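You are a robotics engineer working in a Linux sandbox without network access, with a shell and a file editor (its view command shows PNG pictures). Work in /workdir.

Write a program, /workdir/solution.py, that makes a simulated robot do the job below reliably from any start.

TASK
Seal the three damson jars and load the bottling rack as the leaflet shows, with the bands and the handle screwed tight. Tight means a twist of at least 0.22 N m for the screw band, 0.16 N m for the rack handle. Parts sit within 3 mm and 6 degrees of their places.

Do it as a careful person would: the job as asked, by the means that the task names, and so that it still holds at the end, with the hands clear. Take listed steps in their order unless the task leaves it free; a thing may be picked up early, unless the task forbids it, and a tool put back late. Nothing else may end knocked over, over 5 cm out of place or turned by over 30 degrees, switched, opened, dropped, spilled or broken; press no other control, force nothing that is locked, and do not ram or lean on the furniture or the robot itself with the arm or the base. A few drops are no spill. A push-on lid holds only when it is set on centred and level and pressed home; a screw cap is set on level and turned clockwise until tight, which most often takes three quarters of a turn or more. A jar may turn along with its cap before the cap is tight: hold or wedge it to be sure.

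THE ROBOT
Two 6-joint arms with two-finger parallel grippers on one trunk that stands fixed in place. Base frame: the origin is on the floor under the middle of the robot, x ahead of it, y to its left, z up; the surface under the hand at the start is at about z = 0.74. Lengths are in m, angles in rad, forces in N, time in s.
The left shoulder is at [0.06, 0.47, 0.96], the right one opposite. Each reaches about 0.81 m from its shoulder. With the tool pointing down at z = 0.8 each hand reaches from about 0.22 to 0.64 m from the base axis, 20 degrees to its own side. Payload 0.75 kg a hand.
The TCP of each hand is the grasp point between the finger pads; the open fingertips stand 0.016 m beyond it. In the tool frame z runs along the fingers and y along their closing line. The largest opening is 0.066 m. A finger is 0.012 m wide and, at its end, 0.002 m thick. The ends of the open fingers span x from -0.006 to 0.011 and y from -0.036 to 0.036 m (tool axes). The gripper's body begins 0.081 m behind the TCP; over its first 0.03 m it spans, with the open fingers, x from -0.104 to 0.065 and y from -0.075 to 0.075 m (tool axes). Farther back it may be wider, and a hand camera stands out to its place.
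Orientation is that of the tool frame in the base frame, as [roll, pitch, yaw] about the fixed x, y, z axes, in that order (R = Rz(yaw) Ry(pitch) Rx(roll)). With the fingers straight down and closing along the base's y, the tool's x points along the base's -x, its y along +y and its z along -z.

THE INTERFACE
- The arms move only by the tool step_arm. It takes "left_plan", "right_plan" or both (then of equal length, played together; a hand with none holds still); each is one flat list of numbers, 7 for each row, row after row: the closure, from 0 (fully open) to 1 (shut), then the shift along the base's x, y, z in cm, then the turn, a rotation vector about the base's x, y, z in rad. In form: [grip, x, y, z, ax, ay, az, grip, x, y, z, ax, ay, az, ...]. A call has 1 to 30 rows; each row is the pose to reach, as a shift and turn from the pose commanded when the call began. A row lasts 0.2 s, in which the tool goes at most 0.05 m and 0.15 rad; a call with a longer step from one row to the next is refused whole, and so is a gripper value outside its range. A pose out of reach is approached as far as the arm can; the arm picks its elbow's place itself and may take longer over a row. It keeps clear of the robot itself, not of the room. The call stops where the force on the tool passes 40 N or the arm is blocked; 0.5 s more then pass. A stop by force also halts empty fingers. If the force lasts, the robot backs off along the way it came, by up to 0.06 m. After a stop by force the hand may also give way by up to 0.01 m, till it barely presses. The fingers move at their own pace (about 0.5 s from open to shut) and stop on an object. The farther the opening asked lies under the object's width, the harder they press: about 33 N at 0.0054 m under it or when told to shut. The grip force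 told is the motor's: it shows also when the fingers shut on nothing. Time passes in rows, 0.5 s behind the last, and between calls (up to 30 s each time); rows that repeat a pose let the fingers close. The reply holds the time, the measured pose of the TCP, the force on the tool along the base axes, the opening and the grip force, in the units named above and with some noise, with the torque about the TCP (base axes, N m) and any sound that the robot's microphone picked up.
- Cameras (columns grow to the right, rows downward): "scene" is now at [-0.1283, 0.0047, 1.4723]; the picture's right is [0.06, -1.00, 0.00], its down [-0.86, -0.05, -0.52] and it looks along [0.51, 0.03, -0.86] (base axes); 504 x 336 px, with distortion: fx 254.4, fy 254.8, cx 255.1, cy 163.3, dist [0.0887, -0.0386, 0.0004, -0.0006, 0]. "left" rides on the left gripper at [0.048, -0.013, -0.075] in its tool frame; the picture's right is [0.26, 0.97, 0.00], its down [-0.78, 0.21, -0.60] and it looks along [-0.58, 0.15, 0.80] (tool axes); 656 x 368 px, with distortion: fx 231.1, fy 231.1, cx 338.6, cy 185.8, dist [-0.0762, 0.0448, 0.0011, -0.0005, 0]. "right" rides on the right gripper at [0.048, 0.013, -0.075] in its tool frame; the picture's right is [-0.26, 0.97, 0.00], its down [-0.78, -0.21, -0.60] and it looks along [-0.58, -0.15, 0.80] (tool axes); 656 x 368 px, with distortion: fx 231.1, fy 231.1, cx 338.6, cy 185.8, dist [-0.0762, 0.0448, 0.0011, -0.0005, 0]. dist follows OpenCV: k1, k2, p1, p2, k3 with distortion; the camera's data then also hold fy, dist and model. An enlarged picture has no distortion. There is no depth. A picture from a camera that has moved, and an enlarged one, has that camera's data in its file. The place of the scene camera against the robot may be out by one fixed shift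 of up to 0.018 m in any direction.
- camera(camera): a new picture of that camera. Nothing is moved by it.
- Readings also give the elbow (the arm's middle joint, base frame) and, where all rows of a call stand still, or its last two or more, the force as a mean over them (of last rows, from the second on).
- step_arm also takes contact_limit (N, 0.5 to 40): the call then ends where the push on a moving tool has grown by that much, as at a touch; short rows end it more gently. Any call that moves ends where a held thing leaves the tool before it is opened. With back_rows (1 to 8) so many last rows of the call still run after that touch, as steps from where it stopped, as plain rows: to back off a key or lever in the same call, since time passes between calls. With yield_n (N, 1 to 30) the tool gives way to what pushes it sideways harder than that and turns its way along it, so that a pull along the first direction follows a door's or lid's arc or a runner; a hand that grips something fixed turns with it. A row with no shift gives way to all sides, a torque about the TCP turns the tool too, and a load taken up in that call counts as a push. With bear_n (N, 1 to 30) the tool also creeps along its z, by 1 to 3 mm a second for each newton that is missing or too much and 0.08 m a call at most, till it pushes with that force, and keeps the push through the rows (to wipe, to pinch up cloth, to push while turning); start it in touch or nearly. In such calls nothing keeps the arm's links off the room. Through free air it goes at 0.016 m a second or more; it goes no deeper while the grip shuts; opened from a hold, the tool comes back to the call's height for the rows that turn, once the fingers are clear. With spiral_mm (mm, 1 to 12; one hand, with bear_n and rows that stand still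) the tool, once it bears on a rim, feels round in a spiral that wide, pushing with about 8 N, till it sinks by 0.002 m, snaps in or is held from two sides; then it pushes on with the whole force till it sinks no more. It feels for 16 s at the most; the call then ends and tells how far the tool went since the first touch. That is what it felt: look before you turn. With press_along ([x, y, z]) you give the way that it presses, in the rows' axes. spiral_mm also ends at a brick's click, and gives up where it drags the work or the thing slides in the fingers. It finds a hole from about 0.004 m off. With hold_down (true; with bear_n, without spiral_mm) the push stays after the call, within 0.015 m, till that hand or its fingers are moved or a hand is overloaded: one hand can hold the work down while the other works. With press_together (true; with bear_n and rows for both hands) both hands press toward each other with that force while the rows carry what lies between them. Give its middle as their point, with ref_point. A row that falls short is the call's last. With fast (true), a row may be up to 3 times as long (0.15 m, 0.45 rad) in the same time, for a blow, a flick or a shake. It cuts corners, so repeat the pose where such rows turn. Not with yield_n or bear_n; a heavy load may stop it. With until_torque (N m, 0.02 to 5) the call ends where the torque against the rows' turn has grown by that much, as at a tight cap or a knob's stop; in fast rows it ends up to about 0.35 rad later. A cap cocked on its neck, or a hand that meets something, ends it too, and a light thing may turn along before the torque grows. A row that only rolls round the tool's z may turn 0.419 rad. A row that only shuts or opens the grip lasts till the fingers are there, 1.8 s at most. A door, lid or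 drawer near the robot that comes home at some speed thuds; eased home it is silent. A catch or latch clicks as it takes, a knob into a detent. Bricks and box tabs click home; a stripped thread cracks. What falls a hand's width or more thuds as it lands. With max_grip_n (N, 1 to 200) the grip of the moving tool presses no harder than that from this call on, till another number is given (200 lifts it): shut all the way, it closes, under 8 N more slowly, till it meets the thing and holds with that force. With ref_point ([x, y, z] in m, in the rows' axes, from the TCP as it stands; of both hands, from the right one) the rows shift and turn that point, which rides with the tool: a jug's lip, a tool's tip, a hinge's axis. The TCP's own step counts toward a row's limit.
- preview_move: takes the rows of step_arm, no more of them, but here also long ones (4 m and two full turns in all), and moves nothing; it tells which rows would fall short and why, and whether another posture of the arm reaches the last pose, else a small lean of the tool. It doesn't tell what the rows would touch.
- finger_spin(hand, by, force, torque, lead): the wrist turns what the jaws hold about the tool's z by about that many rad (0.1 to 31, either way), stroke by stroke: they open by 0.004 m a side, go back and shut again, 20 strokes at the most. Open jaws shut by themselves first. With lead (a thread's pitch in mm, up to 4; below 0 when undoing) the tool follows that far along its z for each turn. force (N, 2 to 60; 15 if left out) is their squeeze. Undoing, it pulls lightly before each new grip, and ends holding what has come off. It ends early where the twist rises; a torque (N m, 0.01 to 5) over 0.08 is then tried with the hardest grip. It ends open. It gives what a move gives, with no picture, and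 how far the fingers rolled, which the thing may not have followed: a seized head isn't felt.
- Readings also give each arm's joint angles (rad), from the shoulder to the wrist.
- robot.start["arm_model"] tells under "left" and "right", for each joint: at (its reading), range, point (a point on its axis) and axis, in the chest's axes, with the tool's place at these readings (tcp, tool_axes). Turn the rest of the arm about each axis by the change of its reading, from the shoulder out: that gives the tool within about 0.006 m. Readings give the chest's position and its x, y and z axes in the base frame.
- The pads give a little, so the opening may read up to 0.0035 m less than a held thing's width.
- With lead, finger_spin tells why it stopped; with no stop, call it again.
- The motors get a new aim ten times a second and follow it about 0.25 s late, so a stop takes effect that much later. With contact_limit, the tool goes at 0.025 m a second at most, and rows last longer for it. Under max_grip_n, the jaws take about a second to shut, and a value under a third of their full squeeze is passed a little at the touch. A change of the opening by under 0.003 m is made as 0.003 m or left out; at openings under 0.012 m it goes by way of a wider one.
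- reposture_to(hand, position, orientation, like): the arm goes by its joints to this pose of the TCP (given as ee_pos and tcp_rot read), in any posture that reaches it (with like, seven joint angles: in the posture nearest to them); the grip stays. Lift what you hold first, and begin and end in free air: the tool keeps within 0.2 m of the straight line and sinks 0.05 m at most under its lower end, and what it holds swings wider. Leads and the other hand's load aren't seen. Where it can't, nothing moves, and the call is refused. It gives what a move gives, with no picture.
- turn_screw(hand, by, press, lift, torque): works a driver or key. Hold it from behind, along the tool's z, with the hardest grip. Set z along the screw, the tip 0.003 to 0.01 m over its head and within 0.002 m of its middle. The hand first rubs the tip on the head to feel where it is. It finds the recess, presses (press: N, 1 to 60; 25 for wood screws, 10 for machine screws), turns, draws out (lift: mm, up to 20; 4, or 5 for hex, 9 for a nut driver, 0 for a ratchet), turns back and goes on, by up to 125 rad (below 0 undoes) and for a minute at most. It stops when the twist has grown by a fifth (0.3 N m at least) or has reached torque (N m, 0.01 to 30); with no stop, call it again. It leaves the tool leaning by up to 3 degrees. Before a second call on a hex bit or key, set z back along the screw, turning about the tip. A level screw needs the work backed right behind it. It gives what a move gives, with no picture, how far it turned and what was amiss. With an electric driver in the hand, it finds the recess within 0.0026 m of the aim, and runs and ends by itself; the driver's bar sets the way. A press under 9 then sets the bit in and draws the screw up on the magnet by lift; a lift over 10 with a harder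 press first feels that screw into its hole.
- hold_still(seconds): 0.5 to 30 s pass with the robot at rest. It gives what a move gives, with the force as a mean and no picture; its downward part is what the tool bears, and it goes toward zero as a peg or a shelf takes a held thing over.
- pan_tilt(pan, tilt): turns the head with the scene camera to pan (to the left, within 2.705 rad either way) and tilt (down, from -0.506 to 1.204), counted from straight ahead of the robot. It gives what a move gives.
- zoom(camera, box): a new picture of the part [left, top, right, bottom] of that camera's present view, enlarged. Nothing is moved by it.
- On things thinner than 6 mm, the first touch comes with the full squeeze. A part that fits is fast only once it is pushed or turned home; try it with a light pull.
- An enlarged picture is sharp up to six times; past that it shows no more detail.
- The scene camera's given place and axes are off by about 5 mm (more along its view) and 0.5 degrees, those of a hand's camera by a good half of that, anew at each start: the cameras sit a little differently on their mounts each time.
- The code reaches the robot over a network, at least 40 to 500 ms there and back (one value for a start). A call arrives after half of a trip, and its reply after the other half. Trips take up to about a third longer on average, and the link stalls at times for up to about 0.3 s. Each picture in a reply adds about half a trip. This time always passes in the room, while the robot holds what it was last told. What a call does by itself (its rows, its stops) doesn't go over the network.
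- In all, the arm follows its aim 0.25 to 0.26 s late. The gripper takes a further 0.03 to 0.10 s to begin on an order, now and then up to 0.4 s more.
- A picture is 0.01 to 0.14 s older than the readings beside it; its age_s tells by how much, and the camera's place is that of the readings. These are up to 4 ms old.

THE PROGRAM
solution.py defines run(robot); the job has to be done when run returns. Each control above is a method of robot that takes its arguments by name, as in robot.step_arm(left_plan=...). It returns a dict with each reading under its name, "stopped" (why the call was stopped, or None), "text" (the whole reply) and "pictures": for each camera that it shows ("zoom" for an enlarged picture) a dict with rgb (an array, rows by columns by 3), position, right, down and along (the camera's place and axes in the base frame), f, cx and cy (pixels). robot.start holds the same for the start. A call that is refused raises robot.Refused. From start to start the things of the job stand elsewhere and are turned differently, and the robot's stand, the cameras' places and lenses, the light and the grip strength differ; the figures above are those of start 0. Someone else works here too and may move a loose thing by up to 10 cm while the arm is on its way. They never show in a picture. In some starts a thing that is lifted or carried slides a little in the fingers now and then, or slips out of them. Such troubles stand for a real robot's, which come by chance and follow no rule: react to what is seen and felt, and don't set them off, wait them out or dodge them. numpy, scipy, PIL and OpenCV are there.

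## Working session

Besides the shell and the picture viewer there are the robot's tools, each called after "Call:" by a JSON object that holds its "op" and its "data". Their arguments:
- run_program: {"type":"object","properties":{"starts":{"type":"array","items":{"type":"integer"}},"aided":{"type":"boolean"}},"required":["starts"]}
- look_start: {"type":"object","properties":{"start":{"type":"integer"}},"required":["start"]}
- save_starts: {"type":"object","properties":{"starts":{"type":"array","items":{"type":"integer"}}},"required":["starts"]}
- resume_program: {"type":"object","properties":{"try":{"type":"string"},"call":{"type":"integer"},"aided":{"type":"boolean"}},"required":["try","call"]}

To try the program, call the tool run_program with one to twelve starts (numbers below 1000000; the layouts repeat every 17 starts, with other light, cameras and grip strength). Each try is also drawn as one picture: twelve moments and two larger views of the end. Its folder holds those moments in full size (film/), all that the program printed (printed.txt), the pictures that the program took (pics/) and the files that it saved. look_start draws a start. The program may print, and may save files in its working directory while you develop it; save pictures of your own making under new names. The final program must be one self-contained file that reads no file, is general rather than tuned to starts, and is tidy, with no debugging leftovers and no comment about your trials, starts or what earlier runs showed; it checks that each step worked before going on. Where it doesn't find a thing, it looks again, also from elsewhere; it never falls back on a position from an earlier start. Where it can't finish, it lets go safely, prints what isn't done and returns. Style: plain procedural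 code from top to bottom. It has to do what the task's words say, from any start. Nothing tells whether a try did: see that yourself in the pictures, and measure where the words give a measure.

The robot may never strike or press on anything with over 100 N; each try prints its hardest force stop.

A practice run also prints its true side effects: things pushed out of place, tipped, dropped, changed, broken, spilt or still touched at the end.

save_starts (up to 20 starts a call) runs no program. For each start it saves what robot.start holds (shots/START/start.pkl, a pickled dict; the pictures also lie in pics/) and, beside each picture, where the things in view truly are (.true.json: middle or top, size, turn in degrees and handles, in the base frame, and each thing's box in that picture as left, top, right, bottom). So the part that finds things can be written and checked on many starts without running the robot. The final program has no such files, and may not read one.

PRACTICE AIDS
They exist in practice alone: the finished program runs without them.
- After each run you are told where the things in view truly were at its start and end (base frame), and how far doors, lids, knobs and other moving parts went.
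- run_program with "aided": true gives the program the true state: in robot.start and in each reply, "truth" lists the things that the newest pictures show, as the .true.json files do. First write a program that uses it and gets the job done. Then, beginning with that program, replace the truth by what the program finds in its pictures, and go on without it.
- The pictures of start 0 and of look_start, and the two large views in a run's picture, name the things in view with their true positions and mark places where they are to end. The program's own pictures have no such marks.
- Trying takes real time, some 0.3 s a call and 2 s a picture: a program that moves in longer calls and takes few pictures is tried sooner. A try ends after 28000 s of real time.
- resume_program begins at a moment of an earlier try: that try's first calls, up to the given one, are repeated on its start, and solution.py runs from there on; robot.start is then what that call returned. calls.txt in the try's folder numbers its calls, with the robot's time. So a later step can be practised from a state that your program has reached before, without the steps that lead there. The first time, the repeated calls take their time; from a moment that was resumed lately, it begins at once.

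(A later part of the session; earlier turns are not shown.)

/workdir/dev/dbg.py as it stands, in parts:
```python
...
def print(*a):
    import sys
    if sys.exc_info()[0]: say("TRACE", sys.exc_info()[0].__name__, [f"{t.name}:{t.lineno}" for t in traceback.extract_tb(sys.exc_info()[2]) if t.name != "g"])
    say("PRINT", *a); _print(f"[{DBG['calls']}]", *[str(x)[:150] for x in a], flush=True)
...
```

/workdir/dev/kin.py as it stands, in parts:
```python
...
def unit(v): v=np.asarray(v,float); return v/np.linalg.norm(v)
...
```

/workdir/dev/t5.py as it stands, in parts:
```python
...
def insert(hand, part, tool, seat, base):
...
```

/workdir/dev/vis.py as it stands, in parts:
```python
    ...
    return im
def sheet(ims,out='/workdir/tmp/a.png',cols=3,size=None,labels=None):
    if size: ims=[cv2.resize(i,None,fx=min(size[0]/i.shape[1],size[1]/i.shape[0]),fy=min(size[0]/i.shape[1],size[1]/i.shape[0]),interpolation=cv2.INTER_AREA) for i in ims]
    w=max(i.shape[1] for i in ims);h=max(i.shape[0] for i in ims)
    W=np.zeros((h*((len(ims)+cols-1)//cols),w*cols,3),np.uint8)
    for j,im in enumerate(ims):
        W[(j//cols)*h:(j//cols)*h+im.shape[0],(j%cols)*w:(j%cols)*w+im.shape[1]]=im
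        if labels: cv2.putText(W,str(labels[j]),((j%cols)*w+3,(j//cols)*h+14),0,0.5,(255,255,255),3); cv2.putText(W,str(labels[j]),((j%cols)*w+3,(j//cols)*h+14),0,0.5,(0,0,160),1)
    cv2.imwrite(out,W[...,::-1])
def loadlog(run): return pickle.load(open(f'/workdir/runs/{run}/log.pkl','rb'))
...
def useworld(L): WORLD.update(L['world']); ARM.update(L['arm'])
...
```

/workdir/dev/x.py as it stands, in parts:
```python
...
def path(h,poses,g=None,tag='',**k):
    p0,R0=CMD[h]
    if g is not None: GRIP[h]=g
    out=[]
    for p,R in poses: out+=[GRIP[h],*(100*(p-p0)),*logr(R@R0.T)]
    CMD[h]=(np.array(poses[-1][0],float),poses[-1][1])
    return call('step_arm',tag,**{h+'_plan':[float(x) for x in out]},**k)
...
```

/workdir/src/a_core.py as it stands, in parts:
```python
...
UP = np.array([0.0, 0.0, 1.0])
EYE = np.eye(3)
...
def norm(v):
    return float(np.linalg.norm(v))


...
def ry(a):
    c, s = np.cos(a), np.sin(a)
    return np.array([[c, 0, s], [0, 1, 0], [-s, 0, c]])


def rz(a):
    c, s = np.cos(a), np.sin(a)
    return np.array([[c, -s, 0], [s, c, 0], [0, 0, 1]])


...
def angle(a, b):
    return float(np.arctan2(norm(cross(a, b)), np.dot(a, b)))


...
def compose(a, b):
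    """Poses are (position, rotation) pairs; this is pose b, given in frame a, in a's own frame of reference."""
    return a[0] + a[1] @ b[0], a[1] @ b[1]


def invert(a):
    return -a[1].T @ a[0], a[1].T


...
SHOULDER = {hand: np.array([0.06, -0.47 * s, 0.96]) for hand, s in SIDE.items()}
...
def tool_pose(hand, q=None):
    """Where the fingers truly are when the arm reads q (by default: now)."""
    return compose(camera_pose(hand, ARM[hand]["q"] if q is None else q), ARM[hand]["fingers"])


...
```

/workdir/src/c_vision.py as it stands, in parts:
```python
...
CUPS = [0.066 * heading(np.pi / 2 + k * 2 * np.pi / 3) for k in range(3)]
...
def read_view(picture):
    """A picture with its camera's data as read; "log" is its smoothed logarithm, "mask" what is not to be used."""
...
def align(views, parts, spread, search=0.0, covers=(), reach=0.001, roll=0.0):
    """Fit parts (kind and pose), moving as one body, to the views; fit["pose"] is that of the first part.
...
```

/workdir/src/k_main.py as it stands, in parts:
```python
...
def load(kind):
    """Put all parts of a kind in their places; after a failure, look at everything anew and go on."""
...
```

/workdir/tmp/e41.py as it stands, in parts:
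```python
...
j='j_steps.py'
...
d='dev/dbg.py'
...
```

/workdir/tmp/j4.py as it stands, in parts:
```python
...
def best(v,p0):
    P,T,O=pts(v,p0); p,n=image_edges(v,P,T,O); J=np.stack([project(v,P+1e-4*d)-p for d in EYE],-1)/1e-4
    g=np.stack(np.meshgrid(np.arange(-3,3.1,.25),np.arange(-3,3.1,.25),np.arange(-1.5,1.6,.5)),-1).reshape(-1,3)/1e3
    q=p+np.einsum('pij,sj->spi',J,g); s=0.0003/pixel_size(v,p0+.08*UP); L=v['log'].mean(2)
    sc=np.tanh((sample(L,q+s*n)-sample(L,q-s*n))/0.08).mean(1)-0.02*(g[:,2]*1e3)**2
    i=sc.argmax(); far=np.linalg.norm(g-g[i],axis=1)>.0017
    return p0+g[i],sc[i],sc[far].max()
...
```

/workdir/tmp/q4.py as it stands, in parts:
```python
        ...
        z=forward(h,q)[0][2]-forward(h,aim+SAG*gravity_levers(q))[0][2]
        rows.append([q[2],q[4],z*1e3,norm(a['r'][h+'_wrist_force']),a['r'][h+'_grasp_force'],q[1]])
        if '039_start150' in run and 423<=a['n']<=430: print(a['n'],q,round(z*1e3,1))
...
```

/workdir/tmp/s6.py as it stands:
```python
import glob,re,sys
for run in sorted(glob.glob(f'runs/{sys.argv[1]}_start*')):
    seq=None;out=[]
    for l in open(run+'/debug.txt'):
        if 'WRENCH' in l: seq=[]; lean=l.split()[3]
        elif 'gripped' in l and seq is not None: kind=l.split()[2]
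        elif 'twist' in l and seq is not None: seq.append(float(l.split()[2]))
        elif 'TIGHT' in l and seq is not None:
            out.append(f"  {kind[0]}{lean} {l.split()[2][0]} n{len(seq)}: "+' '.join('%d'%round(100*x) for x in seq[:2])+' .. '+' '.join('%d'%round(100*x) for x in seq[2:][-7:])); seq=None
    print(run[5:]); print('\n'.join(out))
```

```bash
cd /workdir/runs/043_start204 && awk '$4!="step_arm"{printf "%s:%s:%s ", $1,int($2),substr($4,1,3)}' calls.txt | fold -w 4000 | tail -c 2600; echo; ls pics | sed 's/\..*//' | sort -n | uniq | awk -F_ '$1>600 && $1<1090' | tr '\n' ' ' | cut -c1-1800; echo; cat pics/999_zoom.json | cut -c1-600
```

```text
1842:zoo 1003:1846:zoo 1006:1853:zoo 1008:1858:zoo 1011:1863:zoo 1013:1866:zoo 1016:1874:zoo 1018:1879:zoo 1021:1886:zoo 1023:1889:zoo 1026:1899:zoo 1028:1903:zoo 1030:1909:cam 1031:1909:zoo 1032:1909:zoo 1033:1909:zoo 1034:1910:zoo 1035:1910:zoo 1036:1910:zoo 1037:1910:zoo 1038:1910:zoo 1039:1910:zoo 1040:1910:zoo 1041:1910:zoo 1042:1910:zoo 1043:1910:zoo 1044:1911:zoo 1045:1911:zoo 1047:1919:zoo 1050:1928:zoo 1052:1932:zoo 1055:1939:zoo 1057:1944:zoo 1060:1949:zoo 1062:1952:zoo 1065:1960:zoo 1067:1965:zoo 1070:1972:zoo 1072:1975:zoo 1075:1985:zoo 1077:1989:zoo 1079:1995:cam 1080:1995:zoo 1081:1995:zoo 1082:1995:zoo 1083:1995:zoo 1084:
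1995:zoo 1085:1995:zoo 1086:1996:zoo 1087:1996:zoo 1088:1996:zoo 1089:1996:zoo 1090:1996:zoo 1091:1996:zoo 1092:1996:zoo 1093:1996:zoo 1094:1997:zoo 1096:2005:zoo 1099:2013:zoo 1101:2017:zoo 1104:2024:zoo 1106:2029:zoo 1109:2034:zoo 1111:2038:zoo 1114:2046:zoo 1116:2050:zoo 1119:2057:zoo 1121:2061:zoo 1124:2071:zoo 1126:2075:zoo 1128:2080:cam 1129:2081:zoo 1130:2081:zoo 1131:2081:zoo 1132:2081:zoo 1133:2081:zoo 1134:2081:zoo 1135:2081:zoo 1136:2081:zoo 1137:2081:zoo 1138:2081:zoo 1139:2082:zoo 1140:2082:zoo 1141:2082:zoo 1142:2082:zoo 1143:2082:zoo 1145:2090:zoo 1148:2099:zoo 1150:2103:zoo 1153:2110:zoo 1155:2115:zoo 1158:2120:zoo 1160:2124:zoo 1163:2132:zoo 1165:2137:zoo 1168:2143:zoo 1170:2147:zoo 1173:2157:zoo 1175:2161:zoo 1177:2167:cam 1178:2167:zoo 1179:2167:zoo 1180:2167:zoo 1181:2168:zoo 1182:2168:zoo 1183:2168:zoo 1184:2168:zoo 1185:2168:zoo 1186:2168:zoo 1187:2168:zoo 1188:2168:zoo 1189:2168:zoo 1190:2168:zoo 1191:2169:zoo 1192:2169:zoo 1194:2177:zoo 1197:2186:zoo 1199:2189:zoo 1202:2197:zoo 1204:2201:zoo 1207:2206:zoo 1209:2210:zoo 1212:2218:zoo 1214:2223:zoo 1217:2229:zoo 1219:2233:zoo 1222:2243:zoo 1224:2246:zoo 1226:2252:cam 1227:2252:zoo 1228:2253:zoo 1229:2253:zoo 1230:2253:zoo 1231:2253:zoo 1232:2253:zoo 1233:2253:zoo 1234:2253:zoo 1235:2253:zoo 1236:2253:zoo 1237:2254:zoo 1238:2254:zoo 1239:2254:zoo 1240:2254:zoo 1241:2254:zoo 1243:2262:zoo 1246:2271:zoo 1248:2275:zoo 1251:2282:zoo 1253:2288:zoo 1256:2292:zoo 1258:2296:zoo 1261:2304:zoo 1263:2308:zoo 1266:2315:zoo 1268:2319:zoo 1271:2329:zoo 1273:2332:zoo 1275:2338:cam 1276:2338:zoo 1277:2338:zoo 1278:2338:zoo 1279:2338:zoo 1280:2338:zoo 1281:2339:zoo 1282:2339:zoo 1283:2339:zoo 1284:2339:zoo 1285:2339:zoo 1286:2339:zoo 1287:2339:zoo 1288:2339:zoo 1289:2339:zoo 1290:2340:zoo 1292:2348:zoo 1295:2356:zoo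 1297:2360:zoo 1300:2367:zoo 1302:2372:zoo 1305:2377:zoo 1307:2381:zoo 1310:2389:zoo 1312:2394:zoo 1315:2401:zoo 1317:2404:zoo 1320:2414:zoo 1322:2418:zoo 
614_zoom 616_zoom 634_zoom 636_zoom 678_scene 679_zoom 680_zoom 681_zoom 682_zoom 683_zoom 684_zoom 685_zoom 686_zoom 687_zoom 688_zoom 689_zoom 690_zoom 691_zoom 692_zoom 693_zoom 696_zoom 700_scene 701_zoom 702_zoom 703_zoom 704_zoom 705_zoom 706_zoom 707_zoom 708_zoom 709_zoom 710_zoom 711_zoom 712_zoom 713_zoom 714_zoom 715_zoom 717_zoom 720_zoom 722_zoom 725_zoom 727_zoom 730_zoom 732_zoom 735_zoom 737_zoom 740_zoom 742_zoom 746_zoom 748_zoom 752_zoom 754_zoom 761_zoom 771_zoom 782_zoom 790_zoom 794_zoom 800_zoom 802_zoom 826_zoom 828_zoom 849_zoom 851_zoom 876_zoom 879_zoom 881_zoom 888_zoom 898_zoom 902_zoom 906_zoom 908_zoom 930_zoom 932_zoom 955_zoom 957_zoom 985_zoom 988_scene 989_zoom 990_zoom 991_zoom 992_zoom 993_zoom 994_zoom 995_zoom 996_zoom 997_zoom 998_zoom 999_zoom 1000_zoom 1001_zoom 1002_zoom 1003_zoom 1005_zoom 1008_zoom 1010_zoom 1013_zoom 1015_zoom 1018_zoom 1020_zoom 1023_zoom 1025_zoom 1028_zoom 1030_zoom 1033_zoom 1035_zoom 1037_scene 1038_zoom 1039_zoom 1040_zoom 1041_zoom 1042_zoom 1043_zoom 1044_zoom 1045_zoom 1046_zoom 1047_zoom 1048_zoom 1049_zoom 1050_zoom 1051_zoom 1052_zoom 1054_zoom 1057_zoom 1059_zoom 1062_zoom 1064_zoom 1067_zoom 1069_zoom 1072_zoom 1074_zoom 1077_zoom 1079_zoom 1082_zoom 1084_zoom 1086_scene 1087_zoom 1088_zoom 1089_zoom 

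{"position": [-0.1185, 0.0069, 1.483], "right": [0.0786, -0.9969, 0.0], "down": [-0.782, -0.0616, -0.6203], "along": [0.6183, 0.0487, -0.7844], "f": 1009.0, "cx": -242.1, "cy": 149.0, "age_s": 0.077}
```

```bash
cd /workdir && cat > tmp/mont.py <<'E'
# mont.py RUN cols width id,id,...  -> tmp/a.png
import sys,glob,cv2,numpy as np
run,cols,w=sys.argv[1],int(sys.argv[2]),int(sys.argv[3]); T=[]
for i in sys.argv[4].split(','):
    f=glob.glob(f'/workdir/runs/{run}/pics/{int(i):03d}_*.png')[0]; im=cv2.imread(f); im=cv2.resize(im,(w,w*368//656),interpolation=cv2.INTER_AREA)
    cv2.putText(im,i,(4,16),0,0.55,(0,255,255),2); T.append(im)
T+=[0*T[0]]*(-len(T)%cols)
cv2.imwrite('/workdir/tmp/a.png',np.vstack([np.hstack(T[i:i+cols]) for i in range(0,len(T),cols)]))
E
python3 tmp/mont.py 043_start204 4 380 536,538,560,562,588,590,614,616,634,636,696,717 2>&1 | tail -1; ls runs/043_start204/pics | sed 's/\..*//' | sort -n | uniq | awk -F_ '$1>440 && $1<640{printf "%s ",$1}'; sed -n '625,675p' runs/043_start204/calls.txt | awk '{printf "%s:%s:%s ", $1,$2,substr($4,1,3)}'
```

```text
IndexError: list index out of range
443 449 453 455 463 470 474 480 482 489 505 509 513 515 537 539 560 562 614 616 634 636 625:1181.6:ste 626:1188.2:ste 627:1189.7:ste 628:1189.8:cam 629:1189.9:zoo 630:1190.0:zoo 631:1190.1:zoo 632:1190.2:zoo 633:1190.3:zoo 634:1190.4:zoo 635:1190.5:zoo 636:1190.6:zoo 637:1190.7:zoo 638:1190.8:zoo 639:1191.0:zoo 640:1191.1:zoo 641:1191.2:zoo 642:1191.3:zoo 643:1191.4:zoo 644:1196.6:ste 645:1202.8:ste 646:1202.8:zoo 647:1204.8:ste 648:1211.5:ste 649:1214.7:ste 650:1214.8:cam 651:1214.9:zoo 652:1215.0:zoo 653:1215.1:zoo 654:1215.3:zoo 655:1215.4:zoo 656:1215.5:zoo 657:1215.6:zoo 658:1215.7:zoo 659:1215.8:zoo 660:1215.9:zoo 661:1216.0:zoo 662:1216.1:zoo 663:1216.2:zoo 664:1216.3:zoo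 665:1216.5:zoo 666:1223.9:ste 667:1223.9:zoo 668:1226.2:ste 669:1232.4:ste 670:1232.6:zoo 671:1236.2:ste 672:1236.2:zoo 673:1239.6:ste 674:1243.4:ste 675:1243.5:zoo 
```

```bash
cd /workdir && cat > tmp/pm.py <<'E'
# pm.py RUN from to : picture number -> call, time, for pictures not of the head's mosaics
import sys,glob,json,os
run=sys.argv[1]; C=[l.split() for l in open(f'/workdir/runs/{run}/calls.txt')]; C=[c for c in C if c[3] in('zoom','camera')]
P=sorted(glob.glob(f'/workdir/runs/{run}/pics/*.json'),key=lambda f:int(os.path.basename(f).split('_')[0]))
P=[p for p in P if int(os.path.basename(p).split('_')[0])>0]; print(len(C),len(P)); out=[]
for c,p in zip(C[::-1],P[::-1]):
    n=int(os.path.basename(p).split('_')[0]); j=json.load(open(p))
    if int(sys.argv[2])<=n<=int(sys.argv[3]) and (j['position'][2]<1.4 or 'scene' in p): out.append(f"{n}(c{c[0]},{float(c[1]):.0f}s{',HEAD' if 'scene' in p else ''})")
print(' '.join(out[::-1]))
E
python3 tmp/pm.py 043_start204 440 1000
```

```text
460 460
443(c401,778s) 449(c407,788s) 453(c410,794s) 455(c412,796s) 463(c420,813s) 470(c427,823s) 474(c431,828s) 480(c436,844s) 482(c438,846s) 489(c445,860s) 505(c460,885s) 509(c464,890s) 513(c468,900s) 515(c470,902s) 537(c491,950s) 539(c493,951s) 560(c513,992s) 562(c515,994s) 614(c566,1078s) 616(c568,1080s) 634(c585,1110s) 636(c587,1112s) 678(c628,1190s,HEAD) 696(c646,1203s) 700(c650,1215s,HEAD) 717(c667,1224s) 720(c670,1233s) 722(c672,1236s) 725(c675,1244s) 727(c677,1248s) 730(c680,1253s) 732(c682,1256s) 735(c685,1264s) 737(c687,1268s) 740(c690,1274s) 742(c692,1278s) 746(c695,1288s) 748(c697,1292s) 752(c701,1304s) 754(c703,1306s) 761(c710,1320s) 771(c720,1335s) 782(c731,1351s) 790(c738,1361s) 794(c742,1366s) 800(c748,1388s) 802(c750,1390s) 826(c773,1440s) 828(c775,1441s) 849(c796,1490s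) 851(c798,1492s) 876(c822,1531s) 879(c825,1540s) 881(c827,1542s) 888(c834,1557s) 898(c844,1571s) 902(c848,1576s) 906(c851,1585s) 908(c853,1587s) 930(c875,1636s) 932(c877,1637s) 955(c899,1686s) 957(c901,1688s) 985(c929,1732s) 988(c932,1739s,HEAD)
```

```bash
cd /workdir && python3 tmp/mont.py 043_start204 3 500 513,515,537,539,560,562,614,616,634,636,696,717 && sed -n '513,628p' runs/043_start204/calls.txt | awk '{printf "%s:%s ", $1,$2}'
```

```text
513:992.3 514:993.9 515:994.0 516:995.5 517:997.5 518:998.8 519:1000.5 520:1001.9 521:1003.3 522:1005.2 523:1007.4 524:1008.8 525:1010.1 526:1011.5 527:1012.9 528:1014.3 529:1015.7 530:1017.0 531:1018.6 532:1020.2 533:1021.8 534:1023.5 535:1025.0 536:1026.6 537:1028.2 538:1029.8 539:1031.3 540:1032.9 541:1034.5 542:1036.0 543:1037.6 544:1039.2 545:1040.8 546:1042.3 547:1043.9 548:1045.5 549:1046.9 550:1048.3 551:1049.7 552:1051.0 553:1052.4 554:1053.8 555:1055.2 556:1056.5 557:1057.9 558:1059.3 559:1061.7 560:1063.0 561:1064.2 562:1066.4 563:1068.0 564:1074.6 565:1078.0 566:1078.1 567:1079.7 568:1079.8 569:1081.2 570:1083.2 571:1084.8 572:1086.2 573:1087.5 574:1089.3 575:1091.3 576:1093.5 577:1095.7 578:1097.7 579:1099.9 580:1101.2 581:1102.6 582:1104.8 583:1107.7 584:1110.5 585:1110.5 586:1112.2 587:1112.3 588:1114.0 589:1115.4 590:1117.3 591:1118.7 592:1120.1 593:1121.5 594:1123.2 595:1125.4 596:1126.8 597:1128.3 598:1129.9 599:1131.5 600:1133.1 601:1134.6 602:1136.2 603:1137.8 604:1139.4 605:1141.0 606:1142.7 607:1144.5 608:1146.5 609:1148.5 610:1151.0 611:1153.5 612:1155.5 613:1158.1 614:1160.3 615:1163.0 616:1165.0 617:1167.1 618:1169.3 619:1171.5 620:1173.7 621:1175.4 622:1177.6 623:1179.0 624:1179.8 625:1181.6 626:1188.2 627:1189.7 628:1189.8 
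```

View /workdir/tmp/a.png

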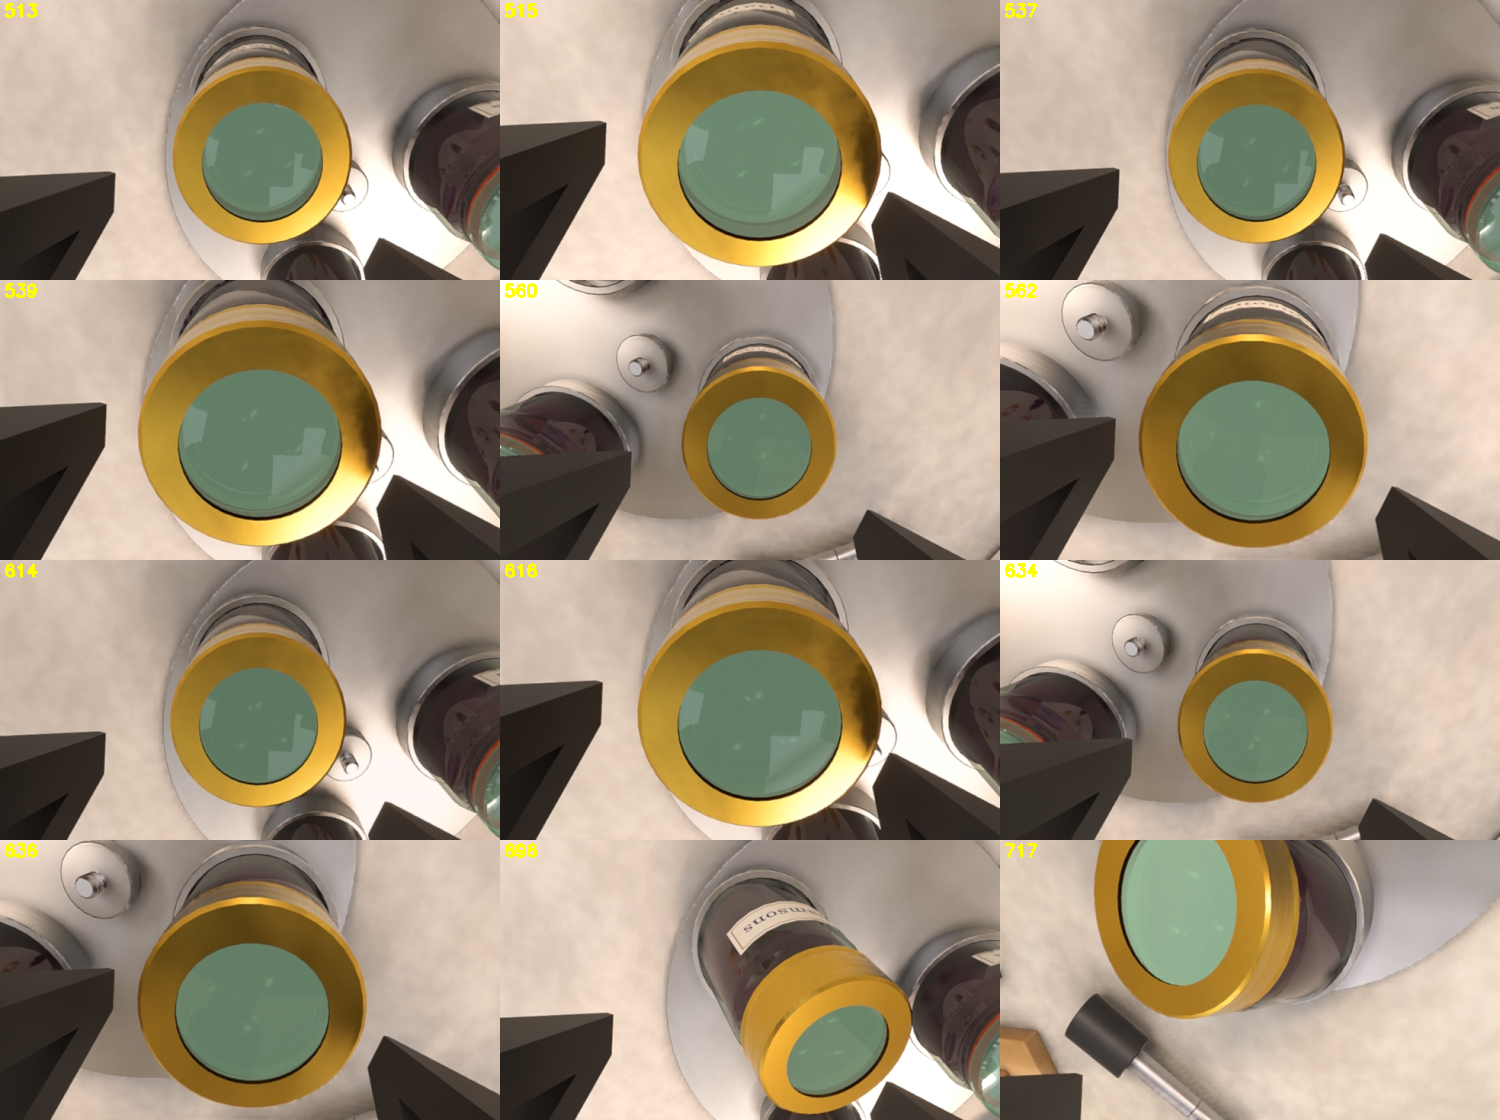

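```bash
cd /workdir && cat dev/vis.py | head -30 | cut -c1-200; cat > tmp/p1.py <<'E'
exec(open('/workdir/dev/vis.py').read())
import json
def load(run,n):
    f=glob.glob(f'runs/{run}/pics/{n:03d}_*.png')[0]; j=json.load(open(f[:-3]+'json')); j['rgb']=cv2.imread(f)[...,::-1]; return read_view(j)
run='043_start204'
for n in (509,513,537,560,562,614,634,636,696):
    v=load(run,n); best=None
    for c in ((0.447,0.03,0.82),(0.425,0.025,0.82),(0.40,0.02,0.825)):
      for R in (EYE,ry(-0.3)):
        f=align([v],[('band',(np.array(c),R))],[0.02]*3+[0.15]*3,0.03,reach=0.003)
        if best is None or f['good']>best['good']: best=f
    r=max((align([v],[('rack',(np.array([x,0.033,0.74]),rz(np.radians(a))))],[0.02]*3+[0.08]*3,0.03,[('band',best['pose'])],0.003,0.1) for x in (0.38,0.36) for a in (-87,-92)),key=lambda f:f['good'])
    rel=compose(invert(r['pose']),best['pose'])
    print(n,'cam',(v['pose'][0]*1e3).round(),'band %.2f'%best['good'],(best['pose'][0]*1e3).round(1),'rack %.2f'%r['good'],(r['pose'][0]*1e3).round(1),'rel',((rel[0]-CUPS[0])*1e3).round(1),np.degrees(rel[1][:2,2]).round(1))
E
python3 tmp/p1.py
```

```text
import sys,pickle,glob,os
for f in sorted(glob.glob('/workdir/src/[a-y]_*.py')): exec(compile(open(f).read(),f,'exec'))
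np.set_printoptions(precision=2,suppress=True,linewidth=200)
def overlay(view,parts,k=2,crop=True,covers=(),gamma=1.0,pad=25):
    im=cv2.resize(view['rgb'],None,fx=k,fy=k,interpolation=cv2.INTER_CUBIC); A=[]
    if gamma!=1: im=((im/255.)**gamma*255).astype(np.uint8)
    for i,(kind,pose) in enumerate(parts):
        P,p,n=seen_edges(view,kind,pose,covers); ok=in_view(view,p); A+=list(p[ok])
        for q,o in zip(p,ok): cv2.circle(im,(int((q[0]+.5)*k),int((q[1]+.5)*k)),1,[(0,255,255),(255,255,0),(255,0,255),(0,255,0)][i%4] if o else (90,90,255),-1)
    if crop and A:
        A=np.array(A); a=np.maximum(0,(A.min(0)-pad)*k).astype(int); b=((A.max(0)+pad)*k).astype(int); im=im[a[1]:b[1],a[0]:b[0]]
    return im
def sheet(ims,out='/workdir/tmp/a.png',cols=3,size=None,labels=None):
    if size: ims=[cv2.resize(i,None,fx=min(size[0]/i.shape[1],size[1]/i.shape[0]),fy=min(size[0]/i.shape[1],size[1]/i.shape[0]),interpolation=cv2.INTER_AREA) for i in ims]
    w=max(i.shape[1] for i in ims);h=max(i.shape[0] for i in ims)
    W=np.zeros((h*((len(ims)+cols-1)//cols),w*cols,3),np.uint8)
    for j,im in enumerate(ims):
        W[(j//cols)*h:(j//cols)*h+im.shape[0],(j%cols)*w:(j%cols)*w+im.shape[1]]=im
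        if labels: cv2.putText(W,str(labels[j]),((j%cols)*w+3,(j//cols)*h+14),0,0.5,(255,255,255),3); cv2.putText(W,str(labels[j]),((j%cols)*w+3,(j//cols)*h+14),0,0.5,(0,0,160),1)
    cv2.imwrite(out,W[...,::-1])
def loadlog(run): return pickle.load(open(f'/workdir/runs/{run}/log.pkl','rb'))
def mkview(d):
    rgb=cv2.imdecode(d['jpg'],1)[...,::-1].copy()
    v=dict(d,rgb=rgb,log=cv2.GaussianBlur(np.log(rgb.astype(np.float32)+20),(0,0),0.8),mask=np.unpackbits(d['mask'])[:d['shape'][0]*d['shape'][1]].reshape(d['shape'])>0)
    return v
def useworld(L): WORLD.update(L['world']); ARM.update(L['arm'])
def findrun(run):
    g=sorted(glob.glob(f'/workdir/runs/*{run}')); return os.path.basename(g[-1])
def crop(view,parts,covers=(),size=380,pad=20,gamma=0.8,dots=True,around=None):
    im=((view['rgb']/255.)**gamma*255); im[view['mask']]+=(0,0,25); im=np.clip(im,0,255).astype(np.uint8)
509 cam [378.  87. 928.] band 0.81 [442.1  34.4 823.9] rack 0.77 [386.8  36.8 731.8] rel [  0.  -11.3  92.5] [ 4.  -2.8]
513 cam [476.   3. 977.] band 0.75 [449.7  37.  821.6] rack 0.69 [389.3  36.  735.8] rel [-1.9 -4.5 84.9] [3.3 1.7]
537 cam [475.  -0. 975.] band 0.72 [451.3  36.5 820.2] rack 0.70 [389.3  36.3 736. ] rel [-1.1 -2.9 83.3] [1.5 0.1]
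560 cam [425.  78. 976.] band 0.65 [445.5  34.9 817.7] rack 0.56 [381.6  36.6 736.5] rel [ 1.2  0.2 79.4] [-4.5 -1.6]
562 cam [428.  80. 943.] band 0.70 [443.8  37.3 818.8] rack 0.54 [380.6  37.2 736.7] rel [-0.9 -0.7 80.4] [ 0.3 -0.1]
614 cam [478.   2. 982.] band 0.83 [452.6  36.9 817.6] rack 0.71 [388.9  36.9 735.4] rel [-0.8 -1.2 81.3] [-0.6 -1.5]
634 cam [425.  80. 978.] band 0.66 [444.5  35.2 816.6] rack 0.54 [380.6  37.4 735.9] rel [ 0.9  1.  78.2] [-4.6 -0.8]
636 cam [426.  80. 938.] band 0.70 [442.9  36.9 818.2] rack 0.51 [379.6  37.5 737. ] rel [-0.1 -0.5 79.5] [ 0.3 -0.1]
696 cam [454.  -3. 984.] band 0.61 [408.6  26.3 822.9] rack 0.70 [369.4  31.5 735.8] rel [  3.1 -25.3  86.5] [  3.4 -23. ]
```

```bash
cd /workdir && python3 tmp/s6.py 04[012] | grep -v "^ *h" | awk '/start/{s=$1;next}{print s,$0}' | sed 's/_start/_/' | awk '{n=$4; gsub(/[n:]/,"",n); print n, $0}' | sort -n | awk '{c[$1]++; if($1>=17) print} END{for(k in c) printf "%s:%s ",k,c[k]; print ""}' | cut -c1-120; grep -h "TIGHT None" runs/04[012]*/debug.txt | wc -l
```

```text
17 041_192   b0 l n17: -4 4 .. 25 28 19 15 20 28 45
17 042_189   b0 l n17: -1 3 .. 11 9 4 10 26 38 59
17 042_190   b0 l n17: -2 0 .. 22 4 4 3 15 24 44
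17 042_199   b0 r n17: 1 6 .. 17 6 1 10 21 36 62
18 042_196   b24 l n18: 8 8 .. 33 25 17 30 35 33 69
21 041_195   b0 r n21: -1 6 .. 36 17 23 20 33 28 54
22 041_192   b0 l n22: 1 16 .. 4 1 4 26 34 38 44
22 041_195   b0 r n22: 3 -6 .. 1 4 -1 12 15 35 52
22 042_193   b0 l n22: 3 3 .. 32 33 30 22 28 41 52
22 042_199   b0 r n22: 2 5 .. 6 10 18 20 29 39 53
25 042_199   b0 r n25: 1 2 .. 28 23 22 14 30 38 47
28 041_203   b0 l n28: -2 1 .. 2 7 14 20 24 32 48
35 040_170   b0 N n35: 0 6 .. 3 8 15 13 18 28 38
35 040_176   b0 N n35: 2 3 .. 8 5 4 1 0 2 3
36 041_194   b0 l n36: 3 0 .. 38 39 33 25 27 33 45
4:1 5:1 6:3 7:2 8:4 9:5 10:11 11:7 12:10 13:2 14:4 15:4 16:5 17:4 18:1 21:1 22:4 25:1 28:1 35:2 36:1 
2
```

```bash
cd /workdir && cat > tmp/s9.py <<'E'
import glob,re,sys
# per band tightening: per step twist / tilt / jar yaw lag / rack shift
def seqs(pats):
  for run in sorted(sum([glob.glob(f'runs/{r}*') for r in pats],[])):
    seq=None
    for l in open(run+'/debug.txt'):
        if 'WRENCH' in l: seq=[]; head=l.split()
        elif 'gripped' in l and seq is not None: kind=l.split()[2]; g=l
        elif 'twist' in l and seq is not None:
            m=re.search(r'twist (\S+) roll lag (\S+) z (\S+) w (\S+)',l); d=dict(tw=float(m[1]),lag=float(m[2]),z=float(m[3]),w=float(m[4]),n=int(l[1:l.index(']')]))
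            for k,a,y,t in re.findall(r'(\w+):\[(.*?)\] y(\S+) t(\S+)',l): d[k]=([float(x) for x in a.split(',')],float(y),float(t))
            seq.append(d)
        elif 'TIGHT' in l and seq is not None:
            if kind=='band': yield run[5:],head,g,seq,l.split()[2]
            seq=None
if __name__=='__main__':
  for run,head,g,seq,res in seqs(sys.argv[2:]):
    if len(seq)>=int(sys.argv[1]):
        print(run,head[0],head[2:],res,g.split('gripped')[1].split('tilt')[0],g.split('force')[1].split()[0])
        s=seq[::3]
        print('  tw  ',' '.join('%4d'%round(100*d['tw']) for d in s))
        print('  tilt',' '.join('%4d'%d['band'][2] if 'band' in d else '   -' for d in s))
        print('  jarz',' '.join('%4d'%d['jar'][0][2] if 'jar' in d else '   -' for d in s))
        print('  rack',' '.join('%4.0f'%((d['rack'][0][0]-seq[0]['rack'][0][0])**2+(d['rack'][0][1]-seq[0]['rack'][0][1])**2)**.5 if 'rack' in d and 'rack' in seq[0] else '   -' for d in s))
        print('  rel ',' '.join('%4d'%((seq[0]['band'][1]-seq[0]['jar'][1]-d['band'][1]+d['jar'][1]+180)%360-180) if 'jar' in d and 'band' in d and 'jar' in seq[0] else '   -' for d in s))
E
python3 tmp/s9.py 22 040 041 042
```

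```text
040_start170 [462] ['left', '0', 'toward', '0.95'] None  band [444, 37, 833]  31.6
  tw      0    6    5    2    6    5   -2    4    8   -1   15   28
  tilt   11   12   12   13   14   14   15   15   16   16   17   17
  jarz  795  795  795  795  795  796  796  796  796  796  796  796
  rack    0    1    1    1    1    1    1    1    1    1    2    2
  rel     0    7   13   21   28   36   43   51   57   65   71   71
040_start176 [640] ['left', '0', 'toward', '0.95'] None  band [366, -11, 834]  22.7
  tw      2    4    1    1    3    1    7    0    0    6    4    2
  tilt   11   12   13   14   14   15   15   16   16   16   16   16
  jarz  795  795  795  796  796  796  796  796  796  796  796  796
  rack    0    0    0    1    1    1    1    1    1    1    1    1
  rel     0    7   14   22   29   36   43   50   57   64   70   78
041_start192 [459] ['left', '0', 'toward', '1.01'] left  band [436, 74, 832]  20.9
  tw      1   15   20   15   29    4   26   44
  tilt   10   10   11   11   11   13   16   17
  jarz  794  795  795  795  795  795  796  796
  rack    0    0    0    0    0    0    1    1
  rel     0    2    4    4    5    5    6    7
041_start194 [529] ['left', '0', 'toward', '1.00'] left  band [479, 59, 833]  33.4
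  tw      3    0    4    6    3    4    8    2    5   12   39   27
  tilt   10   11   12   13   14   14   14   14   14   14   14   13
  jarz  794  795  795  795  795  796  796  796  796  796  796  795
  rack    0    0    0    0    0    0    0    0    0    0    0    0
  rel     0    7   14   21   28   36   43   49   56   63   66   67
041_start195 [597] ['right', '0', 'toward', '0.98'] right  band [349, 36, 832]  20.4
  tw      3    3    2    4    2    1   12   52
  tilt   10   11   11   12   13   13   13   13
  jarz  794  795  795  795  795  795  795  795
  rack    0    0    0    0    0    0    0    0
  rel     0    7   14   21   27   35   42   46
041_start203 [447] ['left', '0', 'toward', '0.98'] left  band [417, 90, 832]  33.4
  tw     -2    5    0    8    2    1   -1    2   20   48
  tilt   10   11   12   13   13   14   14   14   14   14
  jarz  794  795  795  795  795  795  795  796  796  796
  rack    0    0    0    0    0    0    0    0    0    0
  rel     0    6   13   18   25   32   39   46   51   54
042_start193 [602] ['left', '0', 'toward', '0.99'] left  band [363, -13, 833]  29.3
  tw      3    2    2    2   13   32   22   52
  tilt   10   11   11   12   12   12   12   12
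  jarz  794  795  795  795  795  795  795  795
  rack    0    0    0    0    0    1    1    1
  rel     0    8   15   23   29   32   33   34
042_start199 [666] ['right', '0', 'toward', '0.99'] right  band [314, -17, 833]  20.7
  tw      1    1    5   -2    4    7   28   14   47
  tilt    9   10   11   12   13   14   15   15   15
  jarz  794  794  795  795  795  796  796  796  796
  rack    0    0    0    0    0    0    0    0    0
  rel     0    6   13   20   25   32   36   36   38
042_start199 [791] ['right', '0', 'toward', '0.99'] right  band [310, -134, 833]  21.0
  tw      2    0    0   -1    0    6   20   53
  tilt   10   11   12   13   13   15   15   15
  jarz  794  795  795  795  795  796  796  796
  rack    0    0    0    0    0    0    0    0
  rel     0    5   12   18   24   25   29   31
```

```bash
cd /workdir && cat > tmp/s10.py <<'E'
exec(open('/workdir/dev/vis.py').read())
sys.path.insert(0,'/workdir/tmp'); from s9 import seqs
rows=[];last=None
for run,head,g,seq,res in seqs(['039','040','041','042']):
    if run!=last:
        try: L=loadlog(run)
        except Exception: continue
        useworld(L); last=run
    hand=head[2]; n0=int(g[1:g.index(']')]); log=L['log']
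    T=lambda n: tool_pose(hand,log[n-1]['arm'][hand]['q'])
    t0=T(n0-1); out=[]
    c=np.array(eval(g.split('band')[1].split('tilt')[0]))/1e3
    for i,d in enumerate(seq):
        t=T(d['n']); M=compose(t,invert(t0)); ax=M[1]@UP; cen=M[0]+M[1]@c
        if 'band' in d: out.append((i,min(10.5+0.3*i,15),np.degrees(angle(ax,UP)),d['band'][2],norm((cen-c)[:2])*1e3,(cen-c)[2]*1e3,d['tw'],d['jar'][0][2] if 'jar' in d else np.nan,(d['band'][1]-d['jar'][1])%360 if 'jar' in d else np.nan,d['jar'][1] if 'jar' in d else np.nan))
    if out: rows.append((run,head[0],hand,head[3],head[5],res,np.array(out)))
pickle.dump(rows,open('tmp/wedge.pkl','wb'))
A=np.vstack([r[-1] for r in rows]); print(len(rows),len(A))
for lo,hi in((0,1),(1,4),(4,8),(8,12),(12,16),(16,36)):
    S=A[(A[:,0]>=lo)&(A[:,0]<hi)]; print(lo,hi,len(S),'cmd %.1f meas %.1f+-%.1f true %.1f+-%.1f diff %.1f+-%.1f shift %.1f+-%.1f dz %.1f+-%.1f'%(S[:,1].mean(),S[:,2].mean(),S[:,2].std(),S[:,3].mean(),S[:,3].std(),(S[:,3]-S[:,2]).mean(),(S[:,3]-S[:,2]).std(),S[:,4].mean(),S[:,4].std(),S[:,5].mean(),S[:,5].std()),'shift->tilt sd %.2f'%np.std(S[:,3]-np.polyval(np.polyfit(A[:,4],A[:,3],1),S[:,4])))
print('fit',np.polyfit(A[:,4],A[:,3],1))
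F=np.array([r[-1][-1] for r in rows]); print('true tilt at end',np.unique(F[:,3],return_counts=True))
# does the jar slip? jar yaw change per step against true tilt, where the twist is high
D=np.vstack([np.c_[o[1:,3],-((np.diff(o[:,9])+180)%360-180),np.maximum(o[1:,6],o[:-1,6]),o[1:,6]] for *_,o in rows]); D=D[~np.isnan(D[:,1])]
for t in range(7,19):
    S=D[(D[:,0]==t)]; s=S[S[:,1]>=2]
    if len(S): print(t,len(S),'slipping',len(s),'twist while slipping',np.percentile(s[:,3],[10,50,90]) if len(s) else '')
E
python3 tmp/s10.py
```

```text
96 1326
0 1 96 cmd 10.5 meas 10.3+-0.5 true 10.1+-0.7 diff -0.3+-0.7 shift 13.4+-1.0 dz 3.2+-0.5 shift->tilt sd 0.81
1 4 288 cmd 11.1 meas 10.9+-0.5 true 10.6+-0.7 diff -0.4+-0.7 shift 14.0+-1.0 dz 3.2+-0.5 shift->tilt sd 0.84
4 8 369 cmd 12.1 meas 12.0+-0.5 true 11.4+-0.7 diff -0.6+-0.7 shift 15.1+-1.0 dz 3.1+-0.6 shift->tilt sd 0.81
8 12 282 cmd 13.3 meas 13.1+-0.6 true 12.1+-0.7 diff -1.1+-0.7 shift 16.0+-1.1 dz 2.8+-0.7 shift->tilt sd 0.79
12 16 144 cmd 14.5 meas 14.1+-0.6 true 12.9+-1.0 diff -1.2+-0.9 shift 16.8+-1.4 dz 2.2+-1.1 shift->tilt sd 0.77
16 36 147 cmd 15.0 meas 14.5+-0.5 true 14.7+-1.3 diff 0.2+-1.6 shift 18.9+-1.4 dz 2.0+-1.3 shift->tilt sd 1.06
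fit [0.65 1.73]
true tilt at end (array([11., 12., 13., 14., 15., 17.]), array([17, 42, 23,  6,  4,  4]))
9 9 slipping 3 twist while slipping [0.02 0.05 0.07]
10 161 slipping 72 twist while slipping [0.02 0.07 0.14]
11 381 slipping 143 twist while slipping [0.01 0.07 0.2 ]
12 378 slipping 79 twist while slipping [0.01 0.07 0.16]
13 131 slipping 22 twist while slipping [0.03 0.15 0.24]
14 78 slipping 1 twist while slipping [-0.01 -0.01 -0.01]
15 52 slipping 2 twist while slipping [0.01 0.04 0.06]
16 27 slipping 1 twist while slipping [0.04 0.04 0.04]
17 13 slipping 0 twist while slipping 
```

```bash
cd /workdir && cat > tmp/s11.py <<'E'
exec(open('/workdir/dev/vis.py').read())
sys.path.insert(0,'/workdir/tmp'); from s9 import seqs
np.set_printoptions(precision=1,suppress=True,linewidth=200)
want=[a.split(':') for a in sys.argv[1:]]
for run,head,g,seq,res in seqs([w[0] for w in want]):
    if [run,head[0][1:-1]] not in [w[:2] for w in want]: continue
    first=int([w for w in want if w[:2]==[run,head[0][1:-1]]][0][2])
    L=loadlog(run); useworld(L); hand=head[2]; n0=int(g[1:g.index(']')]); log=L['log']
    T=lambda n: tool_pose(hand,log[n-1]['arm'][hand]['q'])
    t0=T(n0-1); c=np.array(eval(g.split('band')[1].split('tilt')[0]))/1e3
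    print(run,head,'q',log[n0]['arm'][hand]['q'],'radial',unit((c-SHOULDER[hand])*[1,1,0]))
    for i,d in enumerate(seq):
        if i<first and i: continue
        t=T(d['n']); M=compose(t,invert(t0)); ax=M[1]@UP; cen=M[0]+M[1]@c; r=log[d['n']-1]['r']
        b,j=np.array(d['band'][0]),np.array(d['jar'][0])
        print(i,'tw %.2f'%d['tw'],'ax',np.degrees(ax[:2]),'sh',(cen-c)*1e3,'jaw',t[1][:2,1],'| band',b-np.array(seq[0]['band'][0]),'ax',np.degrees(unit(b-j)[:2]).round(),'t',d['band'][2],'yaws',d['band'][1],d['jar'][1],'F',r[hand+'_wrist_force'],'w',d['w'])
E
python3 tmp/s11.py 041_start192:459:10 041_start194:529:28
```

```text
041_start192 ['[459]', 'WRENCH', 'left', '0', 'toward', '1.01'] q [ 0.9  0.6  1.3 -0.1  1.  -0.8] radial [ 0.7 -0.7 -0. ]
0 tw 0.01 ax [-9.   4.7] sh [-14.1   5.9   1.5] jaw [ 1.  -0.1] | band [0. 0. 0.] ax [-10.   4.] t 10.0 yaws 169.0 -72.0 F [4.8, -5.8, 8.6] w 0.0586
10 tw 0.23 ax [-11.9   5.7] sh [-12.8  11.7   0.4] jaw [ 0.9 -0.5] | band [-2.  0.  0.] ax [-11.   4.] t 11.0 yaws 159.0 -78.0 F [7.5, -1.9, 4.0] w 0.0583
11 tw 0.25 ax [-12.    5.9] sh [-12.9  11.7   0.2] jaw [ 0.8 -0.5] | band [-2.  0.  0.] ax [-10.   4.] t 11.0 yaws 158.0 -78.0 F [5.9, -1.1, 2.3] w 0.058
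12 tw 0.29 ax [-12.3   6. ] sh [-13.   12.2   0.3] jaw [ 0.8 -0.5] | band [-3.  0.  0.] ax [-11.   4.] t 11.0 yaws 157.0 -79.0 F [6.0, -0.3, 1.5] w 0.058
13 tw 0.30 ax [-12.7   6.1] sh [-13.2  12.5   0.2] jaw [ 0.8 -0.6] | band [-3.  0.  0.] ax [-11.   4.] t 12.0 yaws 156.0 -80.0 F [10.0, -5.0, 3.9] w 0.058
14 tw 0.29 ax [-13.    6.4] sh [-13.4  12.8   0.3] jaw [ 0.8 -0.6] | band [-4.  0.  0.] ax [-11.   4.] t 12.0 yaws 155.0 -81.0 F [8.5, -2.1, 3.2] w 0.058
15 tw 0.04 ax [-13.4   6.5] sh [-14.6  12.4   0.6] jaw [ 0.7 -0.6] | band [-6.  0.  1.] ax [-14.   4.] t 13.0 yaws 152.0 -84.0 F [6.8, -1.4, 4.3] w 0.058
16 tw 0.01 ax [-13.    6.2] sh [-16.7  10.9   0.9] jaw [ 0.7 -0.7] | band [-8. -2.  1.] ax [-15.   1.] t 15.0 yaws 149.0 -86.0 F [4.2, -1.7, 4.4] w 0.058
17 tw 0.04 ax [-13.    6.4] sh [-17.5  10.4   0.7] jaw [ 0.7 -0.7] | band [-9. -2.  1.] ax [-15.   3.] t 16.0 yaws 147.0 -88.0 F [3.5, -1.1, 4.9] w 0.0577
18 tw 0.26 ax [-12.9   6.5] sh [-17.8  10.2   0.8] jaw [ 0.7 -0.7] | band [-10.  -2.   1.] ax [-16.   3.] t 16.0 yaws 146.0 -89.0 F [4.9, -2.4, 6.7] w 0.0577
19 tw 0.34 ax [-12.8   6.5] sh [-17.8  10.3   0.6] jaw [ 0.6 -0.7] | band [-10.  -2.   1.] ax [-16.   3.] t 16.0 yaws 145.0 -90.0 F [4.4, -1.5, 6.6] w 0.0577
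20 tw 0.38 ax [-13.    6.5] sh [-17.2  10.5   0.4] jaw [ 0.6 -0.8] | band [-10.  -2.   1.] ax [-16.   3.] t 16.0 yaws 145.0 -90.0 F [5.1, -3.0, 6.0] w 0.058
21 tw 0.44 ax [-12.9   6.4] sh [-16.8  10.8   0.7] jaw [ 0.6 -0.8] | band [-10.  -2.   1.] ax [-15.   3.] t 17.0 yaws 144.0 -90.0 F [6.3, -3.3, 4.0] w 0.058
041_start194 ['[529]', 'WRENCH', 'left', '0', 'toward', '1.00'] q [0.7 0.8 1.2 0.1 1.1 1.7] radial [ 0.7 -0.7 -0. ]
0 tw 0.03 ax [-6.3  8.5] sh [-8.8 11.1  3.7] jaw [-0.8  0.6] | band [0. 0. 0.] ax [-5.  8.] t 10.0 yaws -129.0 177.0 F [6.5, -5.2, 9.8] w 0.0582
28 tw 0.17 ax [-8.7 12.2] sh [-13.1  15.1   3.1] jaw [0.2 1. ] | band [-2.  4.  0.] ax [-7. 11.] t 14.0 yaws 168.0 179.0 F [2.1, -3.9, 4.2] w 0.0582
29 tw 0.38 ax [-8.5 12. ] sh [-13.6  15.    3.1] jaw [0.2 1. ] | band [-3.  4.  0.] ax [-8. 11.] t 14.0 yaws 167.0 178.0 F [0.0, -0.7, 6.1] w 0.0582
30 tw 0.39 ax [-8.7 12.1] sh [-13.7  14.9   2.2] jaw [0.3 1. ] | band [-2.  4.  0.] ax [-7. 11.] t 14.0 yaws 166.0 178.0 F [0.1, -2.6, 5.8] w 0.0582
31 tw 0.33 ax [-8.4 12. ] sh [-14.7  15.5   1.9] jaw [0.3 0.9] | band [-2.  4.  0.] ax [-7. 11.] t 14.0 yaws 166.0 178.0 F [0.9, -3.5, 5.2] w 0.0582
32 tw 0.25 ax [-8.5 11.8] sh [-14.7  15.5   1.5] jaw [0.4 0.9] | band [-2.  4.  0.] ax [-7. 11.] t 14.0 yaws 165.0 178.0 F [-0.3, -1.5, 2.8] w 0.0582
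33 tw 0.27 ax [-8.6 11.9] sh [-14.2  15.8   1. ] jaw [0.4 0.9] | band [-1.  4. -1.] ax [-7. 11.] t 13.0 yaws 165.0 178.0 F [3.9, -3.9, 6.4] w 0.0576
34 tw 0.33 ax [-8.4 12. ] sh [-14.2  15.5   1. ] jaw [0.4 0.9] | band [-1.  4. -1.] ax [-7. 11.] t 13.0 yaws 165.0 177.0 F [0.8, -2.8, 3.3] w 0.0576
35 tw 0.45 ax [-8.7 11.8] sh [-14.   15.4   0.8] jaw [0.4 0.9] | band [-1.  3. -1.] ax [-7. 10.] t 13.0 yaws 164.0 177.0 F [1.8, -3.5, 5.7] w 0.0576
```

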